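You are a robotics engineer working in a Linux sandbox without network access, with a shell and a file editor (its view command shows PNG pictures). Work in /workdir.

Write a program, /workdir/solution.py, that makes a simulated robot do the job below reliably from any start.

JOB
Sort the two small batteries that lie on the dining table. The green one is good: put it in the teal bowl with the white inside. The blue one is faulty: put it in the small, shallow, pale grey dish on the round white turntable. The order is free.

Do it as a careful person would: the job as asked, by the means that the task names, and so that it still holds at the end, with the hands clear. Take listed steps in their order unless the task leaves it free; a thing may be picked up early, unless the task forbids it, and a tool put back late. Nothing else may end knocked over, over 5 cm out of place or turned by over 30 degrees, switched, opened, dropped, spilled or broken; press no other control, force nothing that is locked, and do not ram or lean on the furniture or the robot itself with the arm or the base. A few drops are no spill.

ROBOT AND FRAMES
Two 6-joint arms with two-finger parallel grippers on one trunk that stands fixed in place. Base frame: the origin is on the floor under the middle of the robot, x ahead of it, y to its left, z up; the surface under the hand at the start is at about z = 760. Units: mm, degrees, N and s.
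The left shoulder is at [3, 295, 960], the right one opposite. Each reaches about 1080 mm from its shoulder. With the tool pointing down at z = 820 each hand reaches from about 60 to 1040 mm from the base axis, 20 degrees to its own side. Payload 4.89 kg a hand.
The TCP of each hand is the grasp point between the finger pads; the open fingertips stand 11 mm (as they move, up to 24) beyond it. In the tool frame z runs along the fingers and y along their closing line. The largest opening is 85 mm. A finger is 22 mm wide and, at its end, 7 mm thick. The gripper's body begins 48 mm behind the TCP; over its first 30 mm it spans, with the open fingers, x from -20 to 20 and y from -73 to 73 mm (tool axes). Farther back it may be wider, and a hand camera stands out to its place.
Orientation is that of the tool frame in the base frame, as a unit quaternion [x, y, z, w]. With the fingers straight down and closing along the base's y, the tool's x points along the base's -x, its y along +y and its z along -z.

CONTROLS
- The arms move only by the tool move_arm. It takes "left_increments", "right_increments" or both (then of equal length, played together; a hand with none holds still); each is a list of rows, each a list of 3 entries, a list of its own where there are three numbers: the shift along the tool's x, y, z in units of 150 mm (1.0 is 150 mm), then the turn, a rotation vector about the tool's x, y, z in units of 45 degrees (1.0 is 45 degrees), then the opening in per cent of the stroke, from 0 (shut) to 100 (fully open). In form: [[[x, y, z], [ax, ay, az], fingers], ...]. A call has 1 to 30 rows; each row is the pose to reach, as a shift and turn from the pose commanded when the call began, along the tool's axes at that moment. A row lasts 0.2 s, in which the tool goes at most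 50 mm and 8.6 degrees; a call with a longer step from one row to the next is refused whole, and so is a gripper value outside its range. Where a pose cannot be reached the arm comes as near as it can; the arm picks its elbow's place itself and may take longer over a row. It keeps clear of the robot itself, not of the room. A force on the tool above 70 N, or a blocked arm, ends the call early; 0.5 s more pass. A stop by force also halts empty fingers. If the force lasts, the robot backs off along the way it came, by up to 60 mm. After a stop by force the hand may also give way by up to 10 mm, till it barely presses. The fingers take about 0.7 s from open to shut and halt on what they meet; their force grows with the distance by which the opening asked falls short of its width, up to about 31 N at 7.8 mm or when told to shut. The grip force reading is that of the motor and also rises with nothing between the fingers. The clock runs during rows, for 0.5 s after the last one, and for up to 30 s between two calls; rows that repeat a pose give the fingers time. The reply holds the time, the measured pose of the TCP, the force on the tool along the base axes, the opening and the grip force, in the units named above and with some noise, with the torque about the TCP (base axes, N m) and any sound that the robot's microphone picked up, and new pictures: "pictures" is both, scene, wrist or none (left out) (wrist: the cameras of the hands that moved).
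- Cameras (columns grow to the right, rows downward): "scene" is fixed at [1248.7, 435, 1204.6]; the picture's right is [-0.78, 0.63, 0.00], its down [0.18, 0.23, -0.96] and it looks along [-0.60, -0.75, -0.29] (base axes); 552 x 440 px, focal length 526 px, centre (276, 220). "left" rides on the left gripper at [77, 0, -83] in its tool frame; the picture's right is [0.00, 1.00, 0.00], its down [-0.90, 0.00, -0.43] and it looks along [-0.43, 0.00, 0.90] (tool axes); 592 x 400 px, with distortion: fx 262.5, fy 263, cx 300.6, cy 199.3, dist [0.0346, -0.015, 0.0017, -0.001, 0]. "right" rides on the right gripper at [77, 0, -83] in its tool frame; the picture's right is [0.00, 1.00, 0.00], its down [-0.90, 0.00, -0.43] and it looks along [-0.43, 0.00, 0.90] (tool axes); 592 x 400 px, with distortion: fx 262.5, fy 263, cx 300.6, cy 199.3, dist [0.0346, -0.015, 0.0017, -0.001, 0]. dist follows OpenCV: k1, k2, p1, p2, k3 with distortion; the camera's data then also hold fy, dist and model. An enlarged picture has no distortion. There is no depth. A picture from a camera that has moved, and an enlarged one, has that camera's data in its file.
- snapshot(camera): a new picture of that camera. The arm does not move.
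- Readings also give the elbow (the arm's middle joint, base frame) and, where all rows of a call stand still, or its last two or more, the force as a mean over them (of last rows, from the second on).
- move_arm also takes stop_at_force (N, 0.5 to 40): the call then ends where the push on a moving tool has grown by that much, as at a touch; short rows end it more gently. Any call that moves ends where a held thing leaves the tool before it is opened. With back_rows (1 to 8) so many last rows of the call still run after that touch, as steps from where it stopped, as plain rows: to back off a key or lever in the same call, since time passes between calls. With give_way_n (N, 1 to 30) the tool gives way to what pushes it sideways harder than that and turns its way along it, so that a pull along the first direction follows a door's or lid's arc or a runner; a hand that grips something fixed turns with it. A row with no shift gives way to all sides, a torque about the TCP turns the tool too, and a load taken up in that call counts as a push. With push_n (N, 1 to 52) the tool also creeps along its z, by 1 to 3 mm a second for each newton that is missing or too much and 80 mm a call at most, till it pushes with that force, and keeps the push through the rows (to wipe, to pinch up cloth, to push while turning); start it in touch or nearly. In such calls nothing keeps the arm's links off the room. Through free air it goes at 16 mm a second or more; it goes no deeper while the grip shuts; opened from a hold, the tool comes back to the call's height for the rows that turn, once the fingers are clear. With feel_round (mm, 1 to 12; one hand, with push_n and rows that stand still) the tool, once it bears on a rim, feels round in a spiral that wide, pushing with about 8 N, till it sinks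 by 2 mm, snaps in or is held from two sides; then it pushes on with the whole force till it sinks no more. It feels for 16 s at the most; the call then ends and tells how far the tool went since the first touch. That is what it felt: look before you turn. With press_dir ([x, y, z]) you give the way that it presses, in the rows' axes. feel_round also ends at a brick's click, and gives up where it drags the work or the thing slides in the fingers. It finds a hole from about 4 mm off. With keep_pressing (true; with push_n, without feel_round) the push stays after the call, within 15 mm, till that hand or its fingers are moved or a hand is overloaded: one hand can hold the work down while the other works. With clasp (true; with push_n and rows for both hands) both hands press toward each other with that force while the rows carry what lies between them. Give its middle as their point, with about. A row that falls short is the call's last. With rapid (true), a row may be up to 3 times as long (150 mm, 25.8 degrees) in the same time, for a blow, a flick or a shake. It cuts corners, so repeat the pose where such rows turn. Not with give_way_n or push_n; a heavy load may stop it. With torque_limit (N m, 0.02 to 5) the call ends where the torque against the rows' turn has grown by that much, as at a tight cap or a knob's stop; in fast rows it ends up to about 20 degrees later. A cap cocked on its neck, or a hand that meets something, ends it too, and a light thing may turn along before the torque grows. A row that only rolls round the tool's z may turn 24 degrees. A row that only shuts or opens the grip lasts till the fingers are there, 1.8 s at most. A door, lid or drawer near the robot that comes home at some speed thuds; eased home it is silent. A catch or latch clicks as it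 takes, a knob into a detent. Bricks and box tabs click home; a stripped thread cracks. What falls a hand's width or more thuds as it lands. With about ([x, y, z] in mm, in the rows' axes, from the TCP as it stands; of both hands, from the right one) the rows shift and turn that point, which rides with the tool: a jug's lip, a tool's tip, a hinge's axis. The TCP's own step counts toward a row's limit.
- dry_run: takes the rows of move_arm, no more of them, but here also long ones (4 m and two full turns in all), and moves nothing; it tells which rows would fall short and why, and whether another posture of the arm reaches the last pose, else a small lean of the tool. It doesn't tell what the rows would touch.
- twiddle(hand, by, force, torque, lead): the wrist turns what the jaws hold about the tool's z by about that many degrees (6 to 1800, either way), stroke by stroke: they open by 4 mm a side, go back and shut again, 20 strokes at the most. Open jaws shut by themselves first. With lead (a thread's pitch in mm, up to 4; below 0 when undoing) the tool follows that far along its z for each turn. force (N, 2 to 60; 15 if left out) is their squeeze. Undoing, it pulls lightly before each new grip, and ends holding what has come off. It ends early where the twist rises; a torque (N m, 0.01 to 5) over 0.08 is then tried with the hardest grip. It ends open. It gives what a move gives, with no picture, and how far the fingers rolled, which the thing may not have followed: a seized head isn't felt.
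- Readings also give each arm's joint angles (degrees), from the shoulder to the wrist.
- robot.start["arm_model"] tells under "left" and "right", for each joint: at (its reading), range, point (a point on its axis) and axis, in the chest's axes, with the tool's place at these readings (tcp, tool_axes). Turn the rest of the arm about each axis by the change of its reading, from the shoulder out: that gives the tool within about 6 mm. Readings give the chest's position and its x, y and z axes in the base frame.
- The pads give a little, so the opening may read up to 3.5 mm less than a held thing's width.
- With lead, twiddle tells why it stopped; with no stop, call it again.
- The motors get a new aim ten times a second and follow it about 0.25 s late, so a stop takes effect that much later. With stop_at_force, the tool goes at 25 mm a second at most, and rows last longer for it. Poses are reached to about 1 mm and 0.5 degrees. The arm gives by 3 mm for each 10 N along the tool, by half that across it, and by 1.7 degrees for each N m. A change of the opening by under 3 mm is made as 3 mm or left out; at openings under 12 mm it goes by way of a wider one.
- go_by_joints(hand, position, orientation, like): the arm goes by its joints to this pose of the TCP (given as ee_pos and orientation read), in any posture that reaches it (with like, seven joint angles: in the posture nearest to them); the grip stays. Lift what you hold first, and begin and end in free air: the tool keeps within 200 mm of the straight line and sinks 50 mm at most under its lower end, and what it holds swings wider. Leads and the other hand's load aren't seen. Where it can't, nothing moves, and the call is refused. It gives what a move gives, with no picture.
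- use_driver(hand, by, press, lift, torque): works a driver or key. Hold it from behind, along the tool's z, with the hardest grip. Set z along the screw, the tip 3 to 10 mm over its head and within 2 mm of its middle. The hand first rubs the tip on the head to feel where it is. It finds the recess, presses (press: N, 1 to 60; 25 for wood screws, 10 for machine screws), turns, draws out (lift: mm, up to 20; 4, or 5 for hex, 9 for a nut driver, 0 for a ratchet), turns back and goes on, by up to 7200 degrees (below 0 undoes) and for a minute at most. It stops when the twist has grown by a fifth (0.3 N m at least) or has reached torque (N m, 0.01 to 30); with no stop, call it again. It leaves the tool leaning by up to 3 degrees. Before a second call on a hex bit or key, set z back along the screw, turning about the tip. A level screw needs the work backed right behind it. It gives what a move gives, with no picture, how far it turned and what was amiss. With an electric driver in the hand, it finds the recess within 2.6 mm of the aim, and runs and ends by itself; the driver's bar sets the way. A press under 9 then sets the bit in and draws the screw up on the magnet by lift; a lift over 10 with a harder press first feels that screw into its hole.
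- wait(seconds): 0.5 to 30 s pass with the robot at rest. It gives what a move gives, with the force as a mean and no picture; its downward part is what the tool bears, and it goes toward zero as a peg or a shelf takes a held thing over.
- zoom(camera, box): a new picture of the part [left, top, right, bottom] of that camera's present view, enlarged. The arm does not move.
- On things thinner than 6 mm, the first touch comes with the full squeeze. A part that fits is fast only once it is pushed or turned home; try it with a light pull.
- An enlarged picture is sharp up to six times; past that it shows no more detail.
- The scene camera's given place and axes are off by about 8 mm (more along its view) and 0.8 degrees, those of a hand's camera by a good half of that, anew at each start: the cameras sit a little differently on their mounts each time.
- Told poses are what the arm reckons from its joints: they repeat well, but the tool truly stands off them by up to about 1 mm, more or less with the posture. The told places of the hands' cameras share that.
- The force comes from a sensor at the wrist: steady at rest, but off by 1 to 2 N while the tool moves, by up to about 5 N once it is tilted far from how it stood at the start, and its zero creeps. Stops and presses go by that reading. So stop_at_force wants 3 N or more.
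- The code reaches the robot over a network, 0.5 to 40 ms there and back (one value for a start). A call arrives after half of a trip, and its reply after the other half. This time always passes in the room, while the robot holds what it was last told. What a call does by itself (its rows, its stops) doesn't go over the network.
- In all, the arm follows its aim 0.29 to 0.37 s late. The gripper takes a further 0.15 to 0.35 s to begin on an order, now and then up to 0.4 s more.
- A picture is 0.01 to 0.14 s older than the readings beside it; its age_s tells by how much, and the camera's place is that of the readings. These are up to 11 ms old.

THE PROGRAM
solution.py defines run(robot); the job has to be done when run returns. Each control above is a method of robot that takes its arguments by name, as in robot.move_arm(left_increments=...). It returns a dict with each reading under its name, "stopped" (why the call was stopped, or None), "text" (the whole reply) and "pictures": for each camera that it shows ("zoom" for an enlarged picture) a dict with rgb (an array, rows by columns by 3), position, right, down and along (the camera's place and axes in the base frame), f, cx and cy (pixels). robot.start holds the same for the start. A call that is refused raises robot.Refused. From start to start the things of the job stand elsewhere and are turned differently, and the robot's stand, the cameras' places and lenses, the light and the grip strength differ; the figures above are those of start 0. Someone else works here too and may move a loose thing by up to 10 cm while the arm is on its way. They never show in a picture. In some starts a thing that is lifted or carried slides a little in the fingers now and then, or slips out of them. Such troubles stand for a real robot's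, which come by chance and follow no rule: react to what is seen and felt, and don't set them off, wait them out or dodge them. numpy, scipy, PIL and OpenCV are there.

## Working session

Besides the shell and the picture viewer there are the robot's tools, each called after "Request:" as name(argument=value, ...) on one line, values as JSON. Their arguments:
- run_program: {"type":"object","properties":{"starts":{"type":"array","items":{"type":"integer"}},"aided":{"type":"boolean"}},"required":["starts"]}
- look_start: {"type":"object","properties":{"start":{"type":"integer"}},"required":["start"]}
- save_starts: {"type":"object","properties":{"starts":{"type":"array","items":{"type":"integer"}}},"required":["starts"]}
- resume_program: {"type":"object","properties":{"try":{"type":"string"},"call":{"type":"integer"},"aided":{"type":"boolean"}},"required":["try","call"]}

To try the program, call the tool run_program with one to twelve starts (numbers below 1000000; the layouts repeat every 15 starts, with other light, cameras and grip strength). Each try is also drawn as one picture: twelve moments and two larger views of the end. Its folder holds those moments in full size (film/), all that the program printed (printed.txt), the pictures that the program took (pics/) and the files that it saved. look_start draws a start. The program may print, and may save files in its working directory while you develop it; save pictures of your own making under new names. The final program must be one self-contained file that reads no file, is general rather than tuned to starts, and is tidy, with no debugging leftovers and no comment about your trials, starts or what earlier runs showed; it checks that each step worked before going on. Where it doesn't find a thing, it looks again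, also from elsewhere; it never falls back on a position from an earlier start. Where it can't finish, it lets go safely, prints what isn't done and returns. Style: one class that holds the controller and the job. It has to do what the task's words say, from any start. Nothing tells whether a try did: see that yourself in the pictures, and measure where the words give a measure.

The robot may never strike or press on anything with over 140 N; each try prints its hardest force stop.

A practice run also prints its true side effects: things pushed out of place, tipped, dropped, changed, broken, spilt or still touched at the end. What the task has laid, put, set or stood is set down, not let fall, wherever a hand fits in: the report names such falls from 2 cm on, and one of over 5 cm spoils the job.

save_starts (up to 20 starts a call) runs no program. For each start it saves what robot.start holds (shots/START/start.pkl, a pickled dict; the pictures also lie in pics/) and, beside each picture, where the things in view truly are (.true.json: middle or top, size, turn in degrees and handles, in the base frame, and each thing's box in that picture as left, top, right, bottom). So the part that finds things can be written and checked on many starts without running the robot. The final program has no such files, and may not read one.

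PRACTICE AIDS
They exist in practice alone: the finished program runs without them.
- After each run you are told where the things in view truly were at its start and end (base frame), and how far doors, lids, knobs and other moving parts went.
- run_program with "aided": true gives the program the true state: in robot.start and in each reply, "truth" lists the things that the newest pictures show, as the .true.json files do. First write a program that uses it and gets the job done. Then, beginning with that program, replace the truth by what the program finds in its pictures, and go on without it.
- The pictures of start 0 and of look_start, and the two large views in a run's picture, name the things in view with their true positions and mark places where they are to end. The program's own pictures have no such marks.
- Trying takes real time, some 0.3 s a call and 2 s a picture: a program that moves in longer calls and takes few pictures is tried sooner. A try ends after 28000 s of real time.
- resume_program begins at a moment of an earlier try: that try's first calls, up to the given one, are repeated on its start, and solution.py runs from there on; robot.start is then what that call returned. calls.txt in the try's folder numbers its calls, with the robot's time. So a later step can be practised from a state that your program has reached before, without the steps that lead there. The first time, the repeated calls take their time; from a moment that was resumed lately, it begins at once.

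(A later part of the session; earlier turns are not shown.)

View /workdir/dev/sheet0.png

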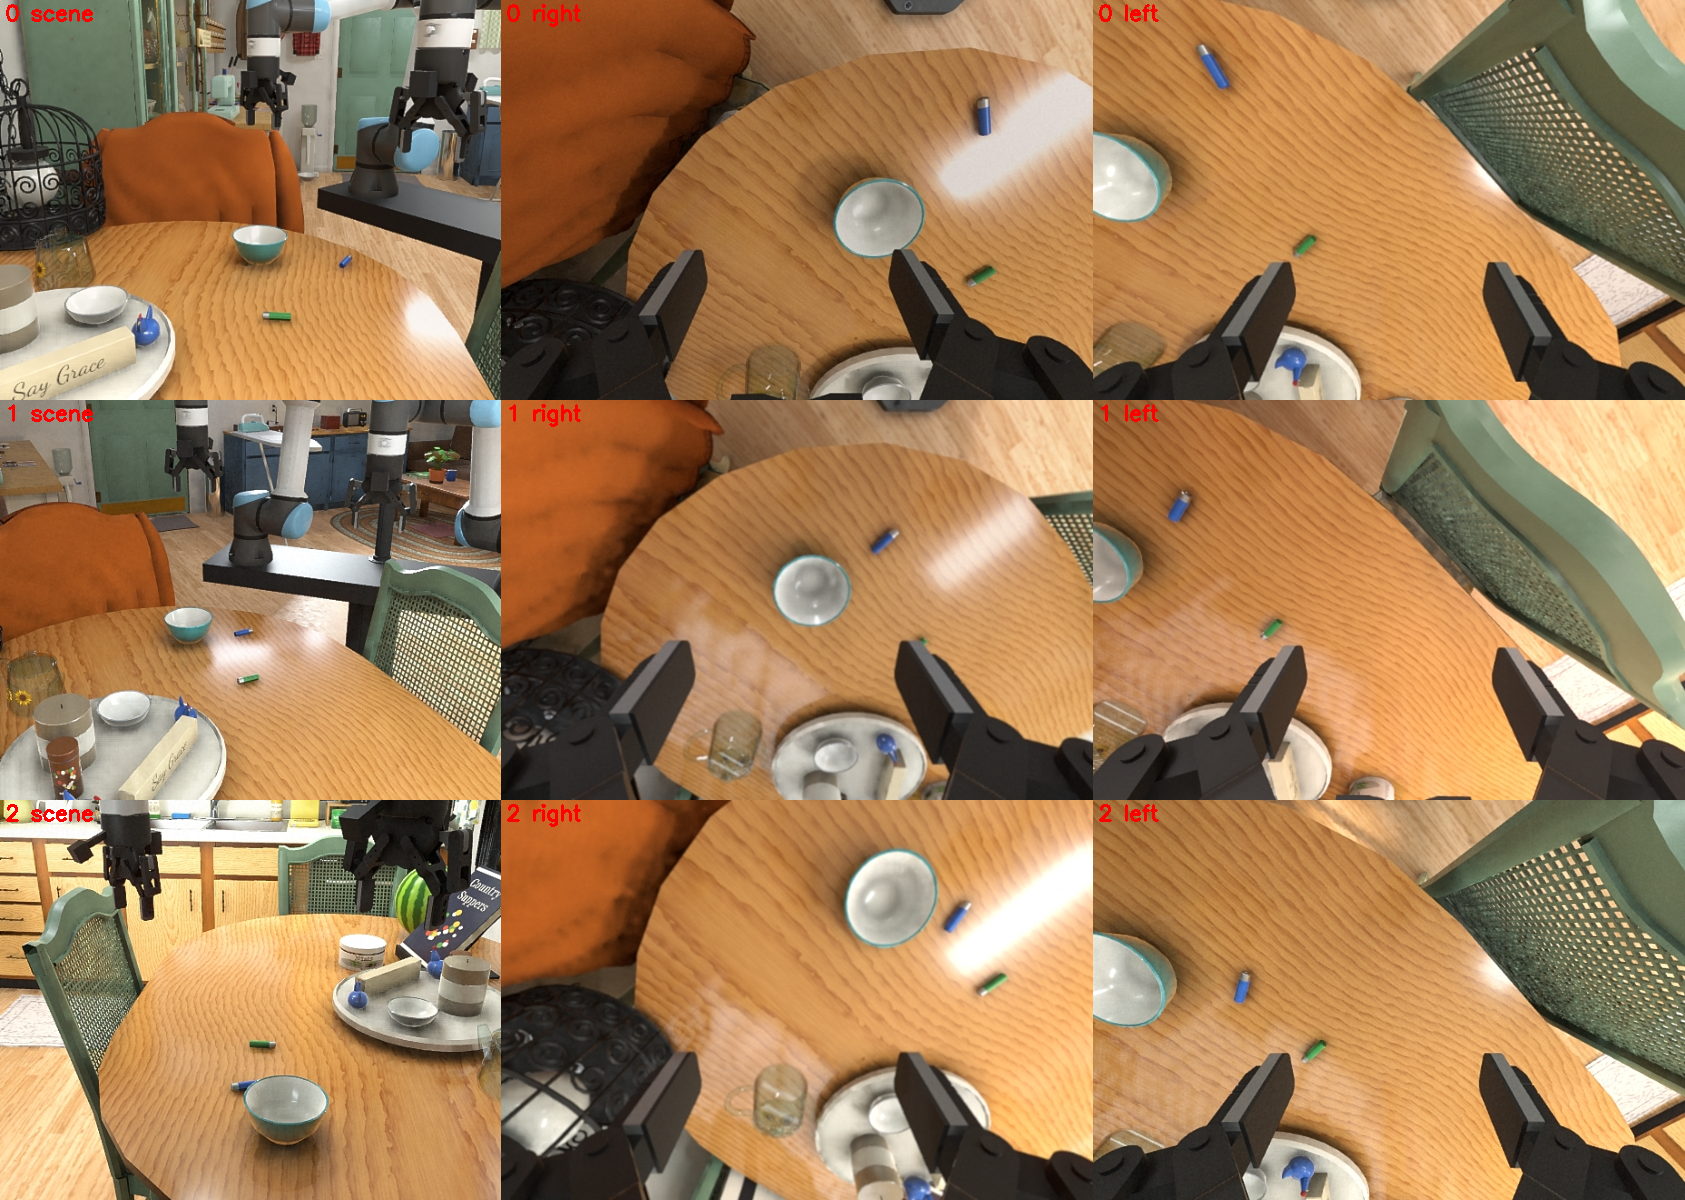

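View /workdir/dev/sheet1.png

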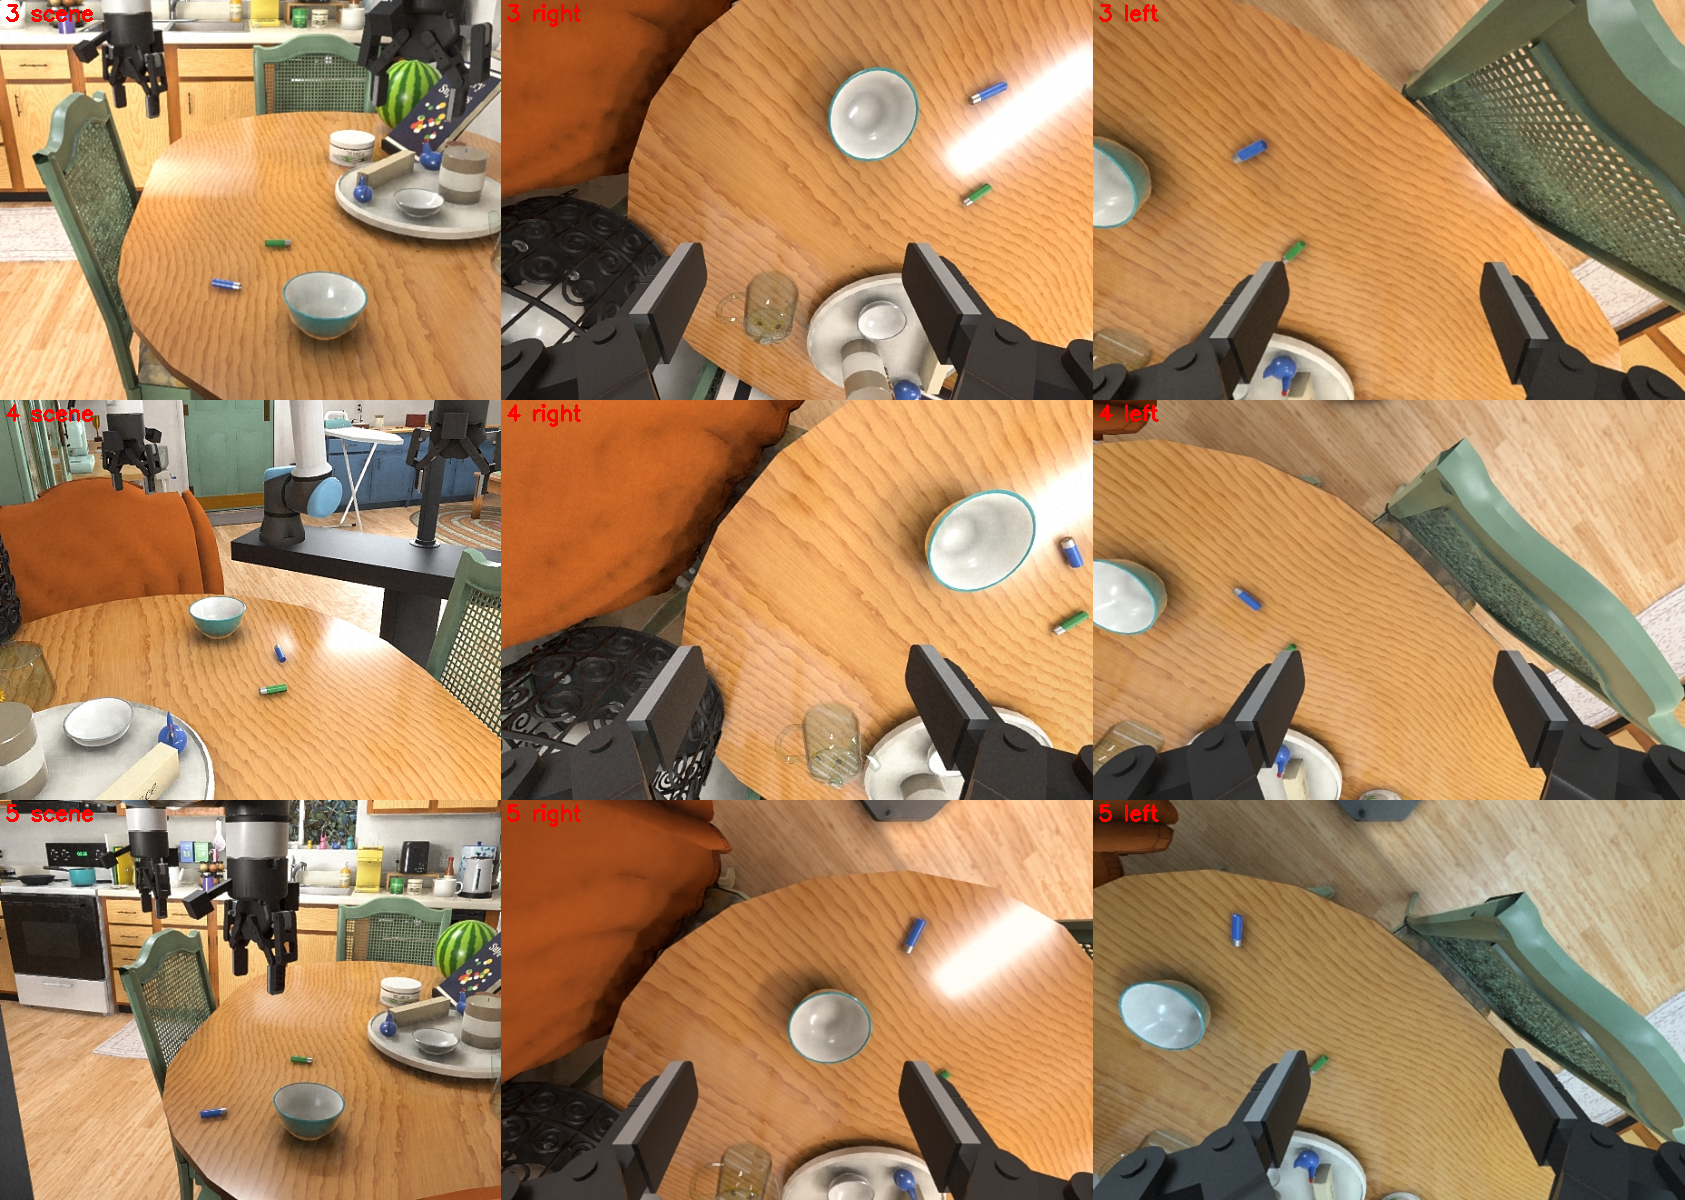

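View /workdir/dev/sheet2.png

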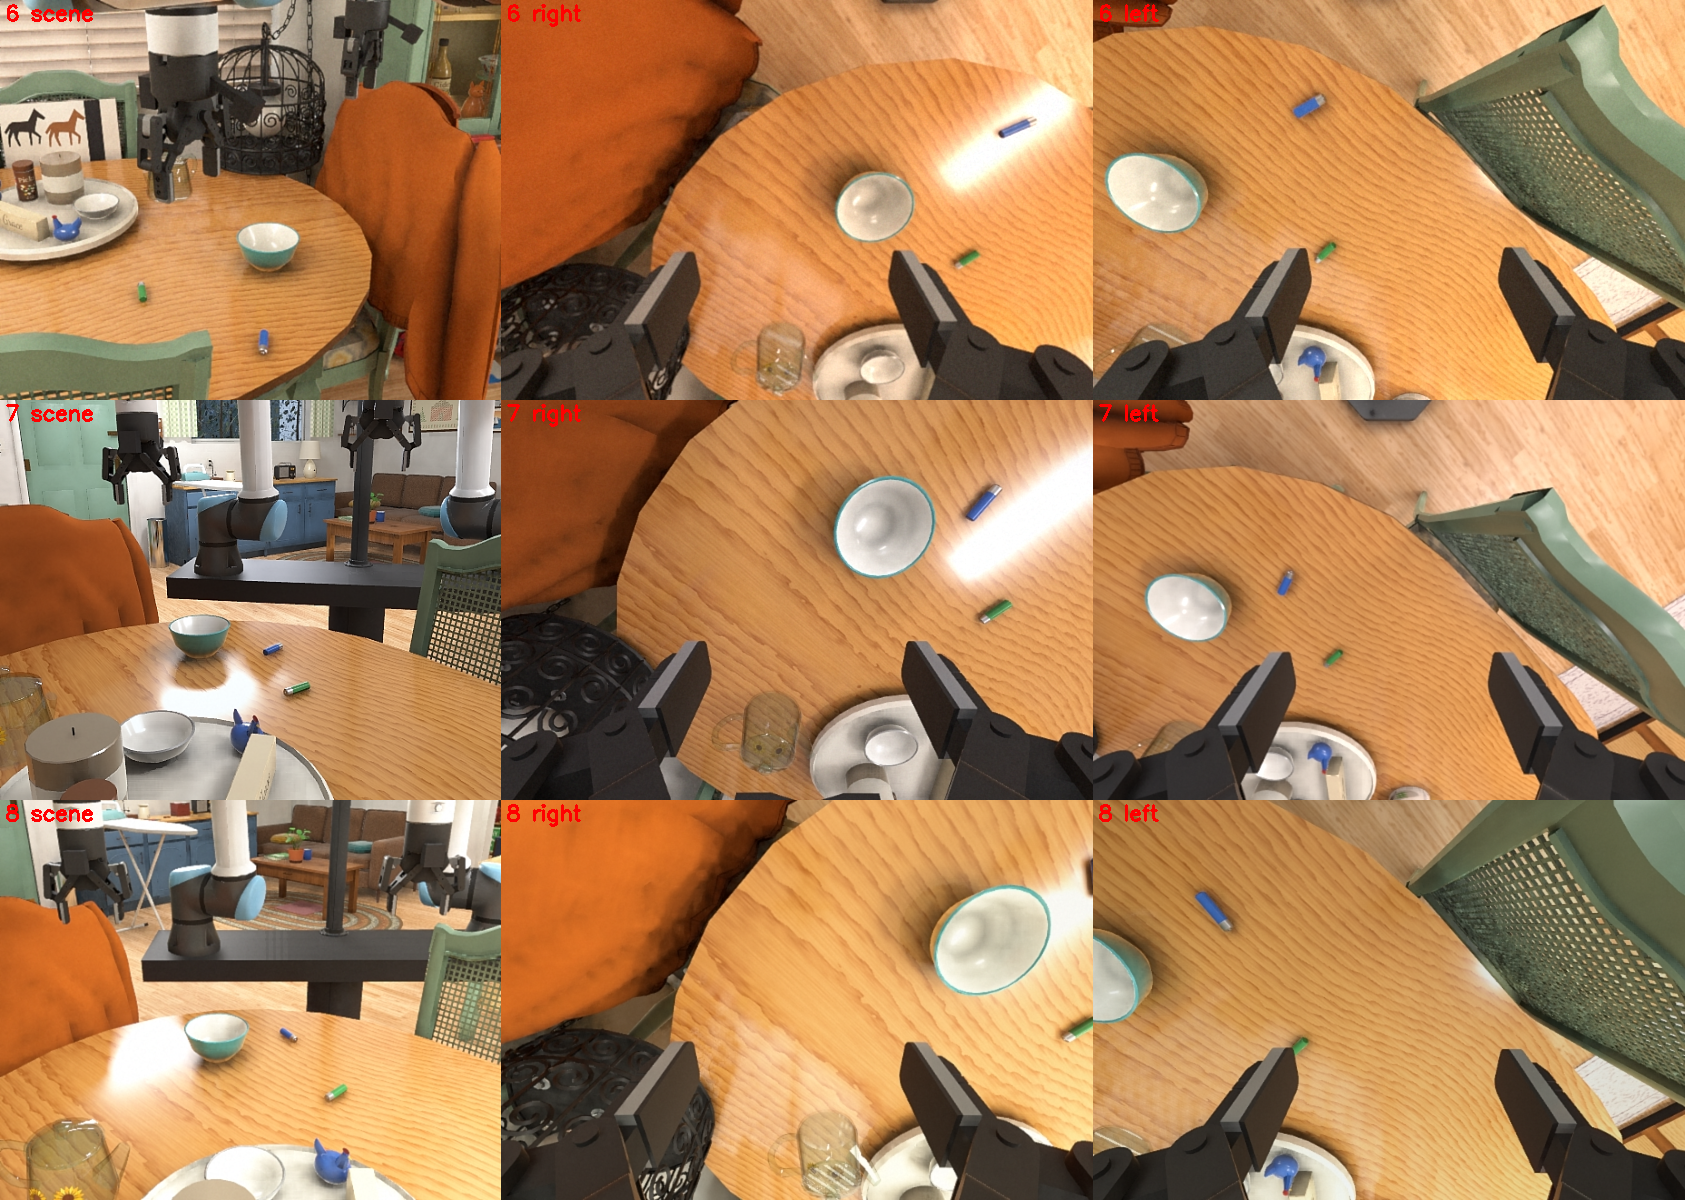

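View /workdir/dev/sheet3.png

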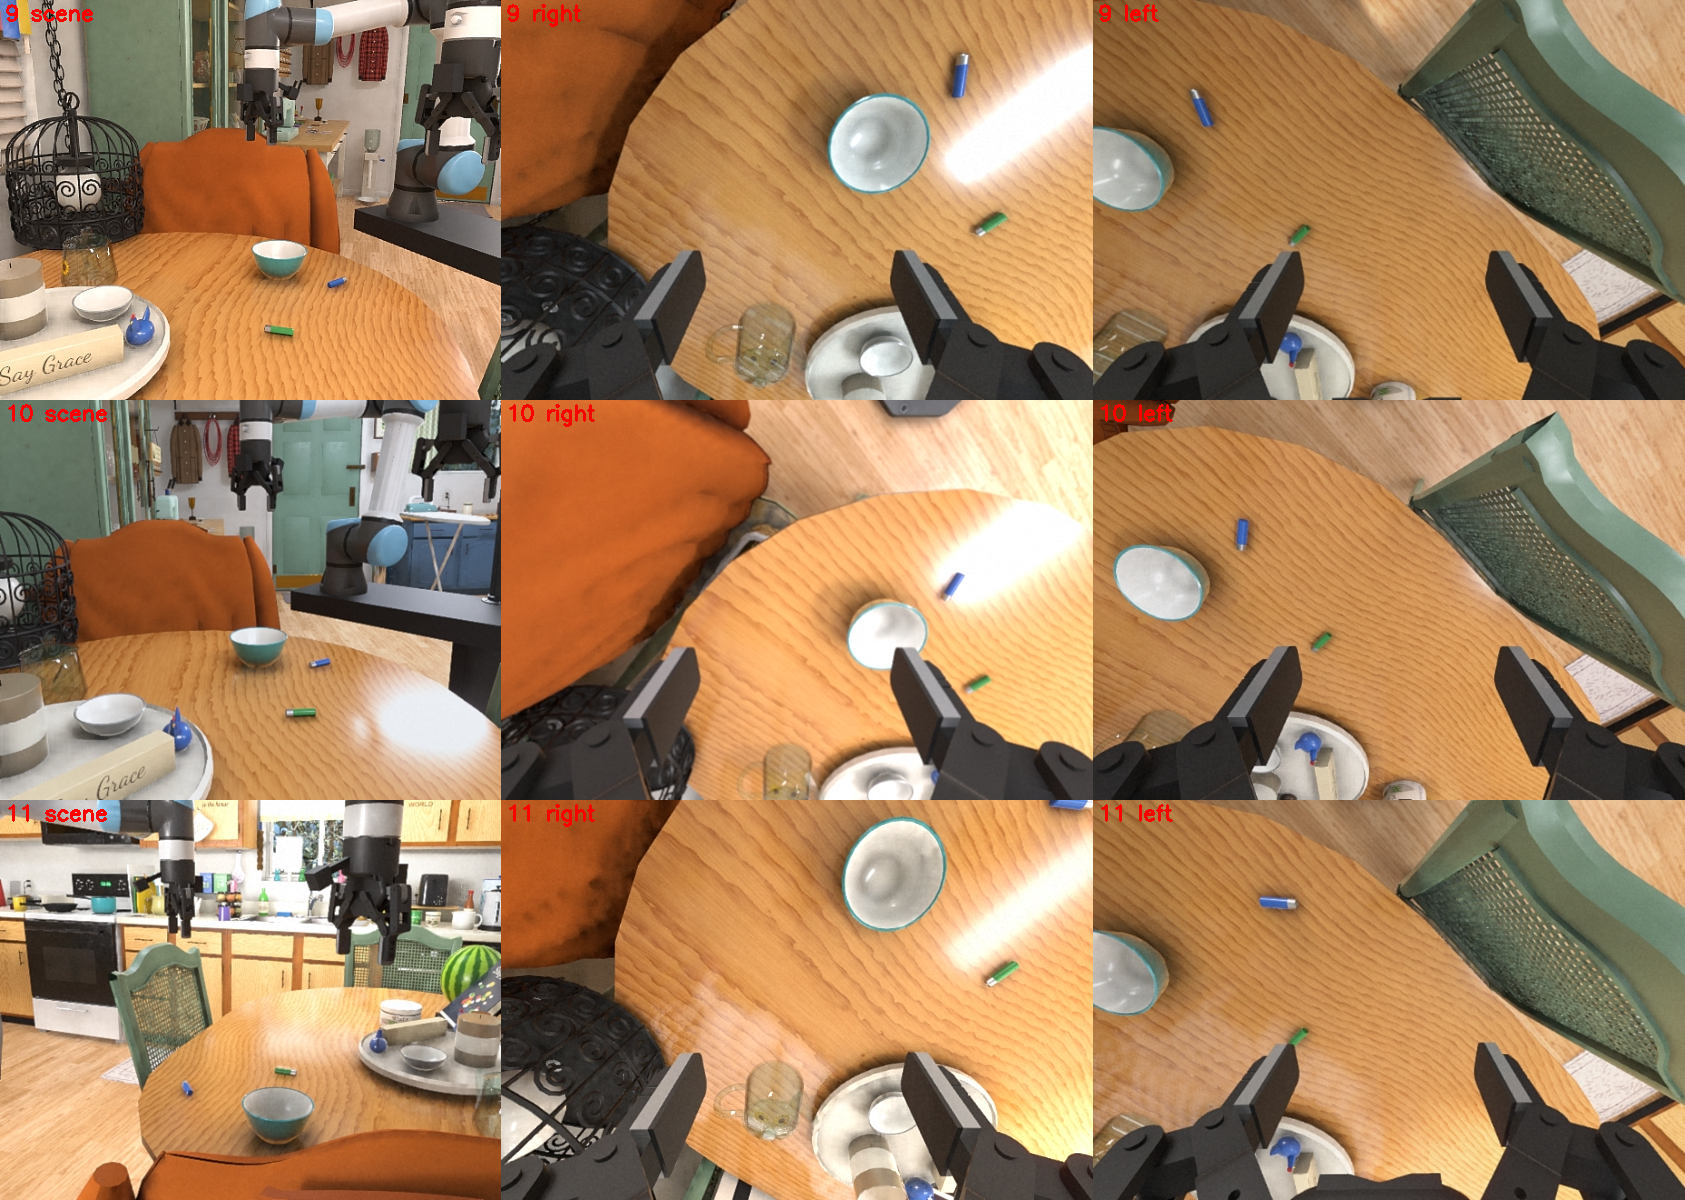

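View /workdir/dev/sheet4.png

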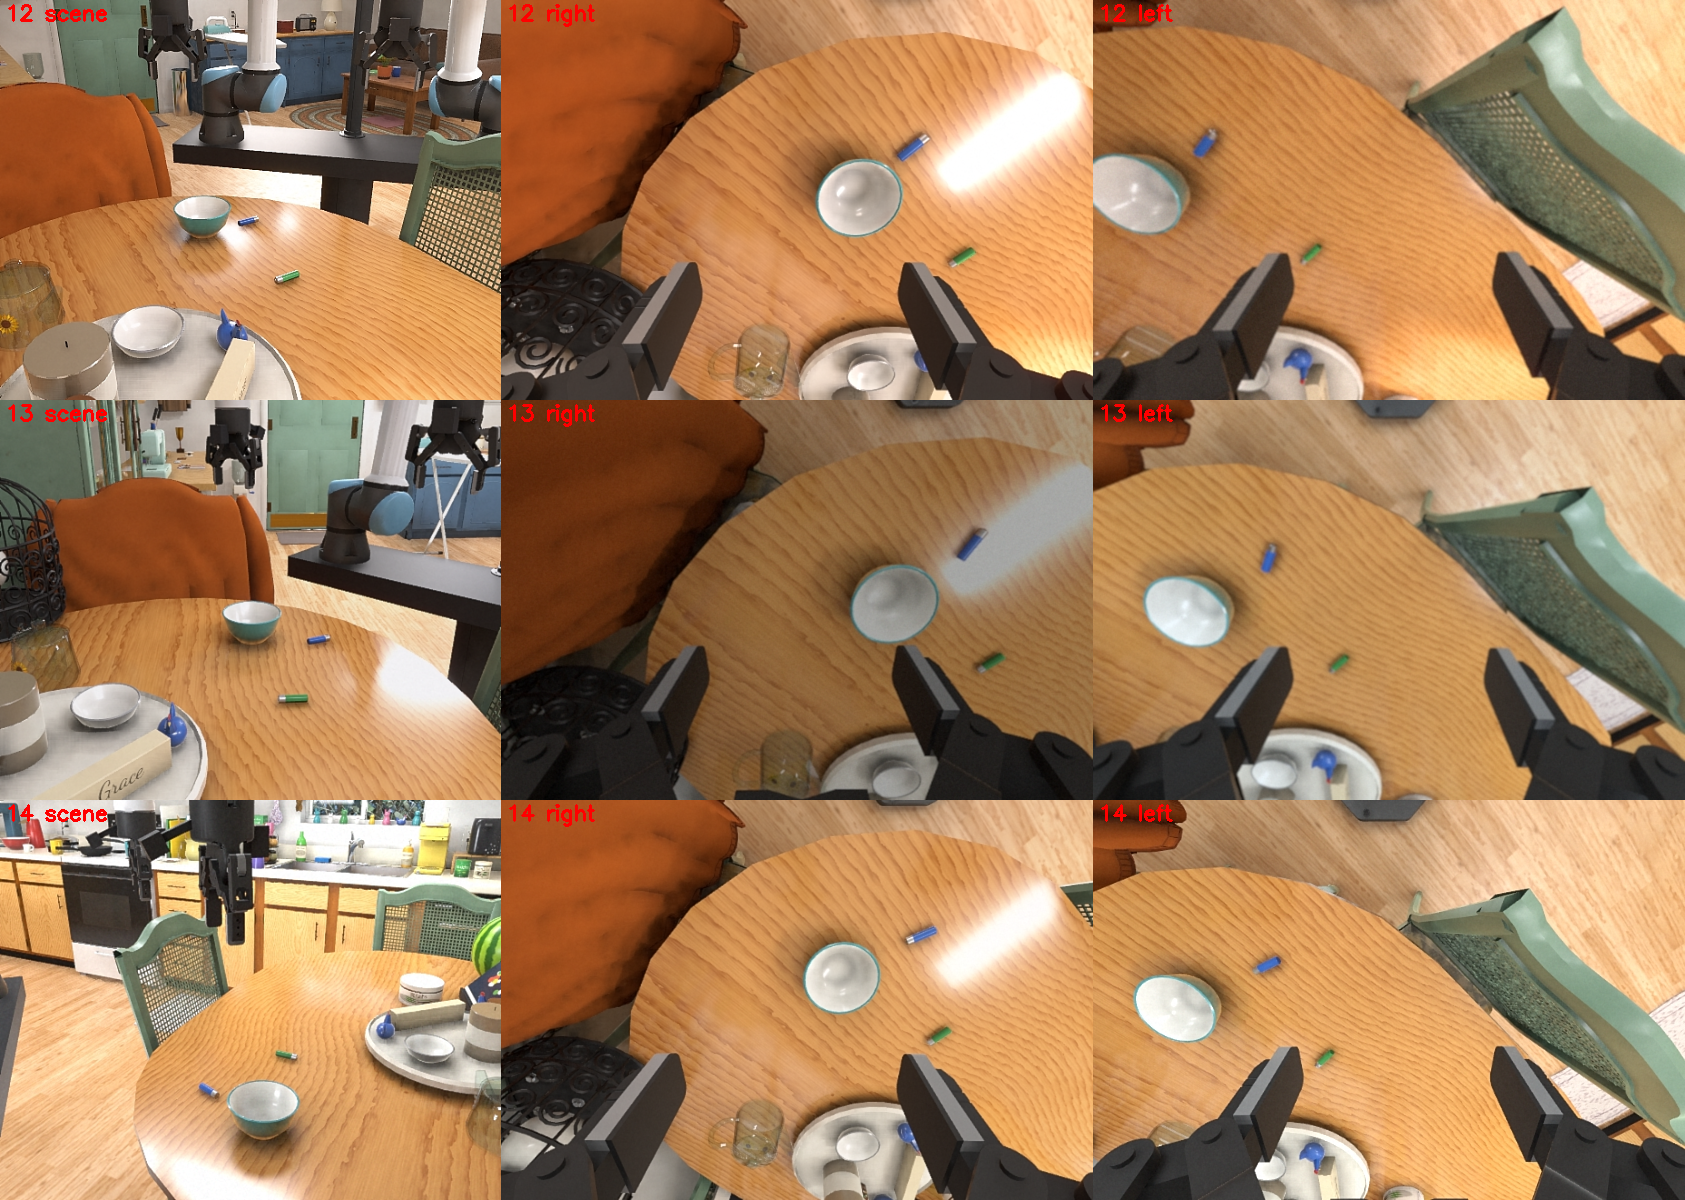

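```bash
cd /workdir; cat > dev/base.py <<'E'
import numpy as np, cv2, pickle
from scipy.spatial.transform import Rotation as Rot
DOWN = Rot.from_quat([0,1,0,0])
def att(yaw=0, lean=0):
    return Rot.from_euler('z',yaw,degrees=True)*Rot.from_euler('y',-lean,degrees=True)*DOWN
class B:
    def __init__(s, robot):
        s.r=robot; s.st=robot.start; s.grip={'left':100,'right':100}; s.log=[]
    def pose(s,h='right'):
        return np.array(s.st[h+'_ee_pos']), Rot.from_quat(s.st[h+'_orientation'])
    def rows(s,p,R,h='right',step=35,turn=7.5,grip=None):
        p0,R0=s.pose(h)
        d=R0.inv().apply(np.array(p,float)-p0); w=(R0.inv()*R).as_rotvec(degrees=True)
        n=int(max(1,np.ceil(np.linalg.norm(d)/step),np.ceil(np.linalg.norm(w)/turn)))
        g=s.grip[h] if grip is None else grip
        return [[list(map(float,d*k/n/150)),list(map(float,w*k/n/45)),float(g)] for k in range(1,n+1)]
    def go(s,p,R,h='right',step=35,grip=None,**kw):
        if grip is not None: s.grip[h]=grip
        while True:
            rows=s.rows(p,R,h,step)
            s.st=s.r.move_arm(**{h+'_increments':rows[:30]},**kw)
            if len(rows)<=30 or s.st['stopped']: break
        q,Q=s.pose(h)
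        print('go',h,np.round(p,1),'->',q,'rot err %.1f'%np.degrees((Q.inv()*R).magnitude()),s.st['stopped'],s.st[h+'_joint angles'],'F',s.st[h+'_contact_force'],'gap',s.st[h+'_finger_gap'],s.st[h+'_gripper_force'],'t',s.st['clock'])
        return s.st
    def fingers(s,g,h='right',**kw):
        s.grip[h]=g
        s.st=s.r.move_arm(**{h+'_increments':[[[0,0,0],[0,0,0],g]]},**kw)
        print('fingers',g,s.st[h+'_finger_gap'],s.st[h+'_gripper_force'],s.st[h+'_contact_force'],s.st['stopped'],s.st['clock'])
    def snap(s,tag,cam='right',box=None):
        r=s.r.snapshot(camera=cam) if box is None else s.r.zoom(camera=cam,box=box)
        pic=r['pictures'][cam if box is None else 'zoom']
        s.log.append(dict(tag=tag,cam=cam,pic=pic,truth=r.get('truth'),st={k:v for k,v in s.st.items() if k!='pictures'}))
        return r
    def save(s):
        pickle.dump(s.log,open('log.pkl','wb'))
E
cat dev/base.py > solution.py; cat >> solution.py <<'E'
def run(robot):
    b=B(robot)
    print(robot.start.get('truth'))
    p,R=b.pose('left')
    b.go([p[0],p[1],1200],R,'left'); b.go([480,330,1230],att(),'left')
    print(b.st['text']); print(b.st.keys())
    b.go([540,-230,1080],att())
    r=b.snap('survey'); print(r.keys(), r['text']); print(r['truth'])
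    for lean in (0,10,15,20,25,30):
        p0,R0=b.pose()
        d=R0.inv().apply(np.array([1033,-221,835])-p0); w=(R0.inv()*att(15,lean)).as_rotvec(degrees=True)
        r=robot.dry_run(right_increments=[[list(d/150),list(w/45),100]])
        print(lean,{k:v for k,v in r.items() if k!='pictures'})
    b.go([860,-250,1000],att(10,0))
    b.snap('dish0')
    r=b.snap('dishzoom',box=[200,100,420,250]); print({k:(v if k!='rgb' else v.shape) for k,v in r['pictures']['zoom'].items()})
    b.go([960,-240,930],att(15,25))
    b.snap('dish1')
    b.snap('scene','scene')
    b.go([800,-240,1000],att(0,0))
    b.go([637,-283,900],att(0,0))
    b.snap('bowl')
    b.go([777,-70,900],att(-45,0))
    b.go([777,-70,830],att(-45,0),grip=50)
    b.snap('green')
    b.snap('scene','scene')
    b.go([777,-70,1000],att(0,0))
    b.save()
E
```

```text
(no output)
```

Request:
run_program(starts=[10], aided=true)

```text
start 10: the program ran to its end; ended at 20 s after 24 calls; force stops 0; side effects: none; picture: runs/002_start10/film.png
truly, at the start (base frame, mm): rechargeable battery middle [777.0, -70.0, 767.0], turned -45.0 degrees; bowl middle [637.0, -283.0, 791.0], turned -45.0 degrees; rechargeable battery middle [572.0, -170.0, 767.0], turned -19.0 degrees; trinket dish middle [1033.0, -221.0, 810.0], turned -115.0 degrees
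truly, at the end (base frame, mm): rechargeable battery middle [702.0, -43.0, 767.0], turned -43.0 degrees; bowl middle [637.0, -283.0, 791.0], turned -45.0 degrees; rechargeable battery middle [572.0, -170.0, 767.0], turned -19.0 degrees; trinket dish middle [1033.0, -221.0, 810.0], turned -115.0 degrees; pepper shaker middle [1005.0, -110.0, 821.0], turned 45.0 degrees; wooden word block middle [1141.0, -83.0, 816.0], turned 179.0 degrees; lazy susan turntable middle [1135.0, -180.0, 786.0], turned to -70.0 degrees (shut 0.0, open 360.0)
truly, parts that move: lazy susan turntable turns from 0 (shut) to 360 (open) degrees: -70 at the start, -70 to -70 on the way, -70 at the end
.0, 767.0], 'size': [49.0, 14.0, 13.0], 'yaw': -45.0, 'tilt': 0, 'foot_top_z': [760.0, 773.0]}, {'name': 'bowl', 'centre': [637.0, -283.0, 791.0], 'size': [124.0, 118.0, 61.0], 'yaw': -45.0, 'tilt': 0, 'foot_top_z': [760.0, 821.0]}, {'name': 'rechargeable battery', 'centre': [572.0, -170.0, 767.0], 'size': [49.0, 14.0, 13.0], 'yaw': -19.0, 'tilt': 0, 'foot_top_z': [760.0, 773.0]}, {'name': 'trinket dish', 'centre': [1033.0, -221.0, 810.0], 'size': [100.0, 95.0, 32.0], 'yaw': -115.0, 'tilt': 0, 'foot_top_z': [794.0, 826.0]}]}
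30 {'stopped': None, 'text': 'every row is in reach', 'every row is in reach': '', 'truth': [{'name': 'rechargeable battery', 'centre': [777.0, -70.0, 767.0], 'size': [49.0, 14.0, 13.0], 'yaw': -45.0, 'tilt': 0, 'foot_top_z': [760.0, 773.0]}, {'name': 'bowl', 'centre': [637.0, -283.0, 791.0], 'size': [124.0, 118.0, 61.0], 'yaw': -45.0, 'tilt': 0, 'foot_top_z': [760.0, 821.0]}, {'name': 'rechargeable battery', 'centre': [572.0, -170.0, 767.0], 'size': [49.0, 14.0, 13.0], 'yaw': -19.0, 'tilt': 0, 'foot_top_z': [760.0, 773.0]}, {'name': 'trinket dish', 'centre': [1033.0, -221.0, 810.0], 'size': [100.0, 95.0, 32.0], 'yaw': -115.0, 'tilt': 0, 'foot_top_z': [794.0, 826.0]}]}
go right [ 860 -250 1000] -> [ 859.6 -251.1  999.5] rot err 0.2 None [2.4, 47.6, 0.0, 43.1, 90.7, 89.9, -7.5] F [-0.3, 0.2, 0.7] gap 85.3 0.0 t 8.5
{'position': array([ 784.9, -263.9, 1082.1]), 'right': array([-0.1722,  0.9851,  0.0035]), 'down': array([0.8893, 0.1539, 0.4307]), 'along': array([ 0.4236,  0.0772, -0.9026]), 'f': 701.2, 'cx': 270.8, 'cy': 264.0, 'age_s': 0.128, 'rgb': (399, 592, 3)}
go right [ 960 -240  930] -> [ 960.  -240.2  929.6] rot err 0.2 None [1.4, 52.6, 0.0, 53.6, 130.4, 84.3, -12.5] F [-0.1, 0.0, -0.1] gap 85.3 0.1 t 10.1
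go right [ 800 -240 1000] -> [ 800.5 -239.5 1000.1] rot err 0.5 None [3.6, 37.8, 0.0, 60.2, 98.4, 90.0, 3.6] F [0.0, 0.0, 0.0] gap 85.3 0.1 t 11.8
go right [ 637 -283  900] -> [ 636.4 -283.5  901.5] rot err 0.4 None [0.2, 20.6, 0.0, 102.4, 122.6, 89.9, 0.2] F [0.5, 0.0, -0.6] gap 85.3 0.1 t 13.7
go right [777 -70 900] -> [776.5 -69.  899.4] rot err 0.2 None [16.4, 46.9, 0.0, 59.2, 105.9, 89.8, 61.4] F [0.0, -0.2, 0.1] gap 85.3 0.1 t 15.9
go right [777 -70 830] -> [777.6 -70.6 829.7] rot err 0.2 None [16.4, 50.6, 0.0, 63.1, 113.6, 90.2, 61.4] F [0.2, -0.3, 0.3] gap 42.4 0.1 t 17.7
go right [ 777  -70 1000] -> [ 775.3  -70.4 1000.5] rot err 0.7 None [16.4, 43.3, 0.0, 50.8, 94.6, 90.1, 16.1] F [0.0, -0.2, -0.5] gap 42.4 0.1 t 19.8
```

```bash
cd /workdir; ls runs/002_start10 runs/002_start10/*/; cat runs/002_start10/calls.txt | cut -c1-150; sed -e "s/'truth'.*//" runs/002_start10/printed.txt | cut -c1-700 | sed -n 2,50p
```

```text
runs/002_start10:
calls.txt
film
film.png
log.pkl
pics
printed.txt
solution.py

runs/002_start10/film/:
00_0s.png
01_0s.png
02_5s.png
03_5s.png
04_10s.png
05_10s.png
06_16s.png
07_16s.png
08_18s.png
09_18s.png
10_20s.png
11_20s.png

runs/002_start10/pics/:
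000_left.json
000_left.png
000_right.json
000_right.png
000_scene.json
000_scene.png
005_right.json
005_right.png
013_right.json
013_right.png
014_zoom.json
014_zoom.png
016_right.json
016_right.png
017_scene.json
017_scene.png
020_right.json
020_right.png
024_right.json
024_right.png
025_scene.json
025_scene.png
1 1.3 s move_arm
2 3.6 s move_arm
3 5.5 s move_arm
4 5.5 s snapshot
5 5.5 s dry_run
6 5.5 s dry_run
7 5.5 s dry_run
8 5.5 s dry_run
9 5.5 s dry_run
10 5.5 s dry_run
11 8.5 s move_arm
12 8.5 s snapshot
13 8.6 s zoom
14 10.1 s move_arm
15 10.1 s snapshot
16 10.1 s snapshot
17 11.8 s move_arm
18 13.7 s move_arm
19 13.7 s snapshot
20 15.9 s move_arm
21 17.7 s move_arm
22 17.7 s snapshot
23 17.7 s snapshot
24 19.8 s move_arm
go left [ 555.4   74.6 1200. ] -> [ 555.4   74.  1200.2] rot err 0.0 None [22.1, 14.1, 0.0, 65.6, 79.7, 90.0, 22.1] F [-0.5, 0.1, 0.0] gap 85.3 0.0 t 1.3
go left [ 480  330 1230] -> [ 480.1  330.3 1229.7] rot err 0.2 None [-6.2, -9.9, 0.0, 86.1, 76.3, 89.8, -6.2] F [-0.3, -0.2, -0.3] gap 85.3 0.0 t 3.6
clock: 3.6
left_ee_pos: [480.1, 330.3, 1229.7]
left_orientation: [0.0, 1.0, -0.002, 0.0]
left_contact_force: [-0.3, -0.2, -0.3]
left_ft_torque: [0.05, -0.03, 0.0]
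left_finger_gap: 85.3
left_gripper_force: 0.0
left_joint angles: [-6.2, -9.9, 0.0, 86.1, 76.3, 89.8, -6.2]
left_elbow: [-12.0, 405.1, 1379.0]
right_ee_pos: [480.9, -419.2, 1081.4]
right_orientation: [-0.001, 1.0, 0.0, 0.001]
right_contact_force: [0.1, 0.1, -0.2]
right_ft_torque: [0.0, 0.03, 0.0]
right_finger_gap: 85.3
right_gripper_force: 0.0
right_joint angles: [-18.5, -12.2, 0.0, 109.9, 97.7, 89.9, -18.7]
right_elbow: [-22.9, -385.0, 1375.1]
left joints allow a turn about the tool's z of: [160.0, -180.0]
chest position: [0.1, 0.0, 960.0]
chest axes: [[1.0, 0.0001, 0.0], [-0.0001, 1.0, 0.0], [0.0, 0.0, 1.0]]
dict_keys(['stopped', 'text', 'clock', 'left_ee_pos', 'left_orientation', 'left_contact_force', 'left_ft_torque', 'left_finger_gap', 'left_gripper_force', 'left_joint angles', 'left_elbow', 'right_ee_pos', 'right_orientation', 'right_contact_force', 'right_ft_torque', 'right_finger_gap', 'right_gripper_force', 'right_joint angles', 'right_elbow', "left joints allow a turn about the tool's z of", 'chest position', 'chest axes', 
go right [ 540 -230 1080] -> [ 539.6 -229.7 1080.5] rot err 0.2 None [6.6, 1.5, 0.0, 97.6, 99.2, 90.1, 6.5] F [-0.4, 0.1, 0.2] gap 85.3 0.0 t 5.5
dict_keys(['stopped', 'text', 'taken', 
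[{'name': 'rechargeable battery', 'centre': [777.0, -70.0, 767.0], 'size': [49.0, 14.0, 13.0], 'yaw': -45.0, 'tilt': 0, 'foot_top_z': [760.0, 773.0]}, {'name': 'bowl', 'centre': [637.0, -283.0, 791.0], 'size': [124.0, 118.0, 61.0], 'yaw': -45.0, 'tilt': 0, 'foot_top_z': [760.0, 821.0]}, {'name': 'rechargeable battery', 'centre': [572.0, -170.0, 767.0], 'size': [49.0, 14.0, 13.0], 'yaw': -19.0, 'tilt': 0, 'foot_top_z': [760.0, 773.0]}, {'name': 'trinket dish', 'centre': [1033.0, -221.0, 810.0], 'size': [100.0, 95.0, 32.0], 'yaw': -115.0, 'tilt': 0, 'foot_top_z': [794.0, 826.0]}]
0 {'stopped': None, 'text': 'right hand would fall short: row 1 (row 1: joint 3 at its end (1 is at the shoulder); short by 91.0 mm and 2.0 degrees; no clear posture reaches the last pose from here)', 'right hand would fall short': 'row 1 (row 1: joint 3 at its end (1 is at the shoulder); short by 91.0 mm and 2.0 degrees; no clear posture reaches the last pose from here)', 
10 {'stopped': None, 'text': 'right hand would fall short: row 1 (row 1: joint 3 at its end (1 is at the shoulder); short by 41.0 mm and 1.0 degrees; no clear posture reaches the last pose from here; it does with the tool turned by [8.0, -29.0, 0.0] degrees about the base axes)', 'right hand would fall short': 'row 1 (row 1: joint 3 at its end (1 is at the shoulder); short by 41.0 mm and 1.0 degrees; no clear posture reaches the last pose from here; it does with the tool turned by [8.0, -29.0, 0.0] degrees about the base axes)', 
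15 {'stopped': None, 'text': 'right hand would fall short: row 1 (row 1: joint 3 at its end (1 is at the shoulder); short by 13.0 mm and 0.0 degrees; no clear posture reaches the last pose from here; it does with the tool turned by [8.0, -29.0, 0.0] degrees about the base axes)', 'right hand would fall short': 'row 1 (row 1: joint 3 at its end (1 is at the shoulder); short by 13.0 mm and 0.0 degrees; no clear posture reaches the last pose from here; it does with the tool turned by [8.0, -29.0, 0.0] degrees about the base axes)', 
20 {'stopped': None, 'text': 'every row is in reach', 'every row is in reach': '', 
25 {'stopped': None, 'text': 'every row is in reach', 'every row is in reach': '', 
30 {'stopped': None, 'text': 'every row is in reach', 'every row is in reach': '', 
go right [ 860 -250 1000] -> [ 859.6 -251.1  999.5] rot err 0.2 None [2.4, 47.6, 0.0, 43.1, 90.7, 89.9, -7.5] F [-0.3, 0.2, 0.7] gap 85.3 0.0 t 8.5
{'position': array([ 784.9, -263.9, 1082.1]), 'right': array([-0.1722,  0.9851,  0.0035]), 'down': array([0.8893, 0.1539, 0.4307]), 'along': array([ 0.4236,  0.0772, -0.9026]), 'f': 701.2, 'cx': 270.8, 'cy': 264.0, 'age_s': 0.128, 'rgb': (399, 592, 3)}
go right [ 960 -240  930] -> [ 960.  -240.2  929.6] rot err 0.2 None [1.4, 52.6, 0.0, 53.6, 130.4, 84.3, -12.5] F [-0.1, 0.0, -0.1] gap 85.3 0.1 t 10.1
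go right [ 800 -240 1000] -> [ 800.5 -239.5 1000.1] rot err 0.5 None [3.6, 37.8, 0.0, 60.2, 98.4, 90.0, 3.6] F [0.0, 0.0, 0.0] gap 85.3 0.1 t 11.8
go right [ 637 -283  900] -> [ 636.4 -283.5  901.5] rot err 0.4 None [0.2, 20.6, 0.0, 102.4, 122.6, 89.9, 0.2] F [0.5, 0.0, -0.6] gap 85.3 0.1 t 13.7
go right [777 -70 900] -> [776.5 -69.  899.4] rot err 0.2 None [16.4, 46.9, 0.0, 59.2, 105.9, 89.8, 61.4] F [0.0, -0.2, 0.1] gap 85.3 0.1 t 15.9
go right [777 -70 830] -> [777.6 -70.6 829.7] rot err 0.2 None [16.4, 50.6, 0.0, 63.1, 113.6, 90.2, 61.4] F [0.2, -0.3, 0.3] gap 42.4 0.1 t 17.7
go right [ 777  -70 1000] -> [ 775.3  -70.4 1000.5] rot err 0.7 None [16.4, 43.3, 0.0, 50.8, 94.6, 90.1, 16.1] F [0.0, -0.2, -0.5] gap 42.4 0.1 t 19.8
```

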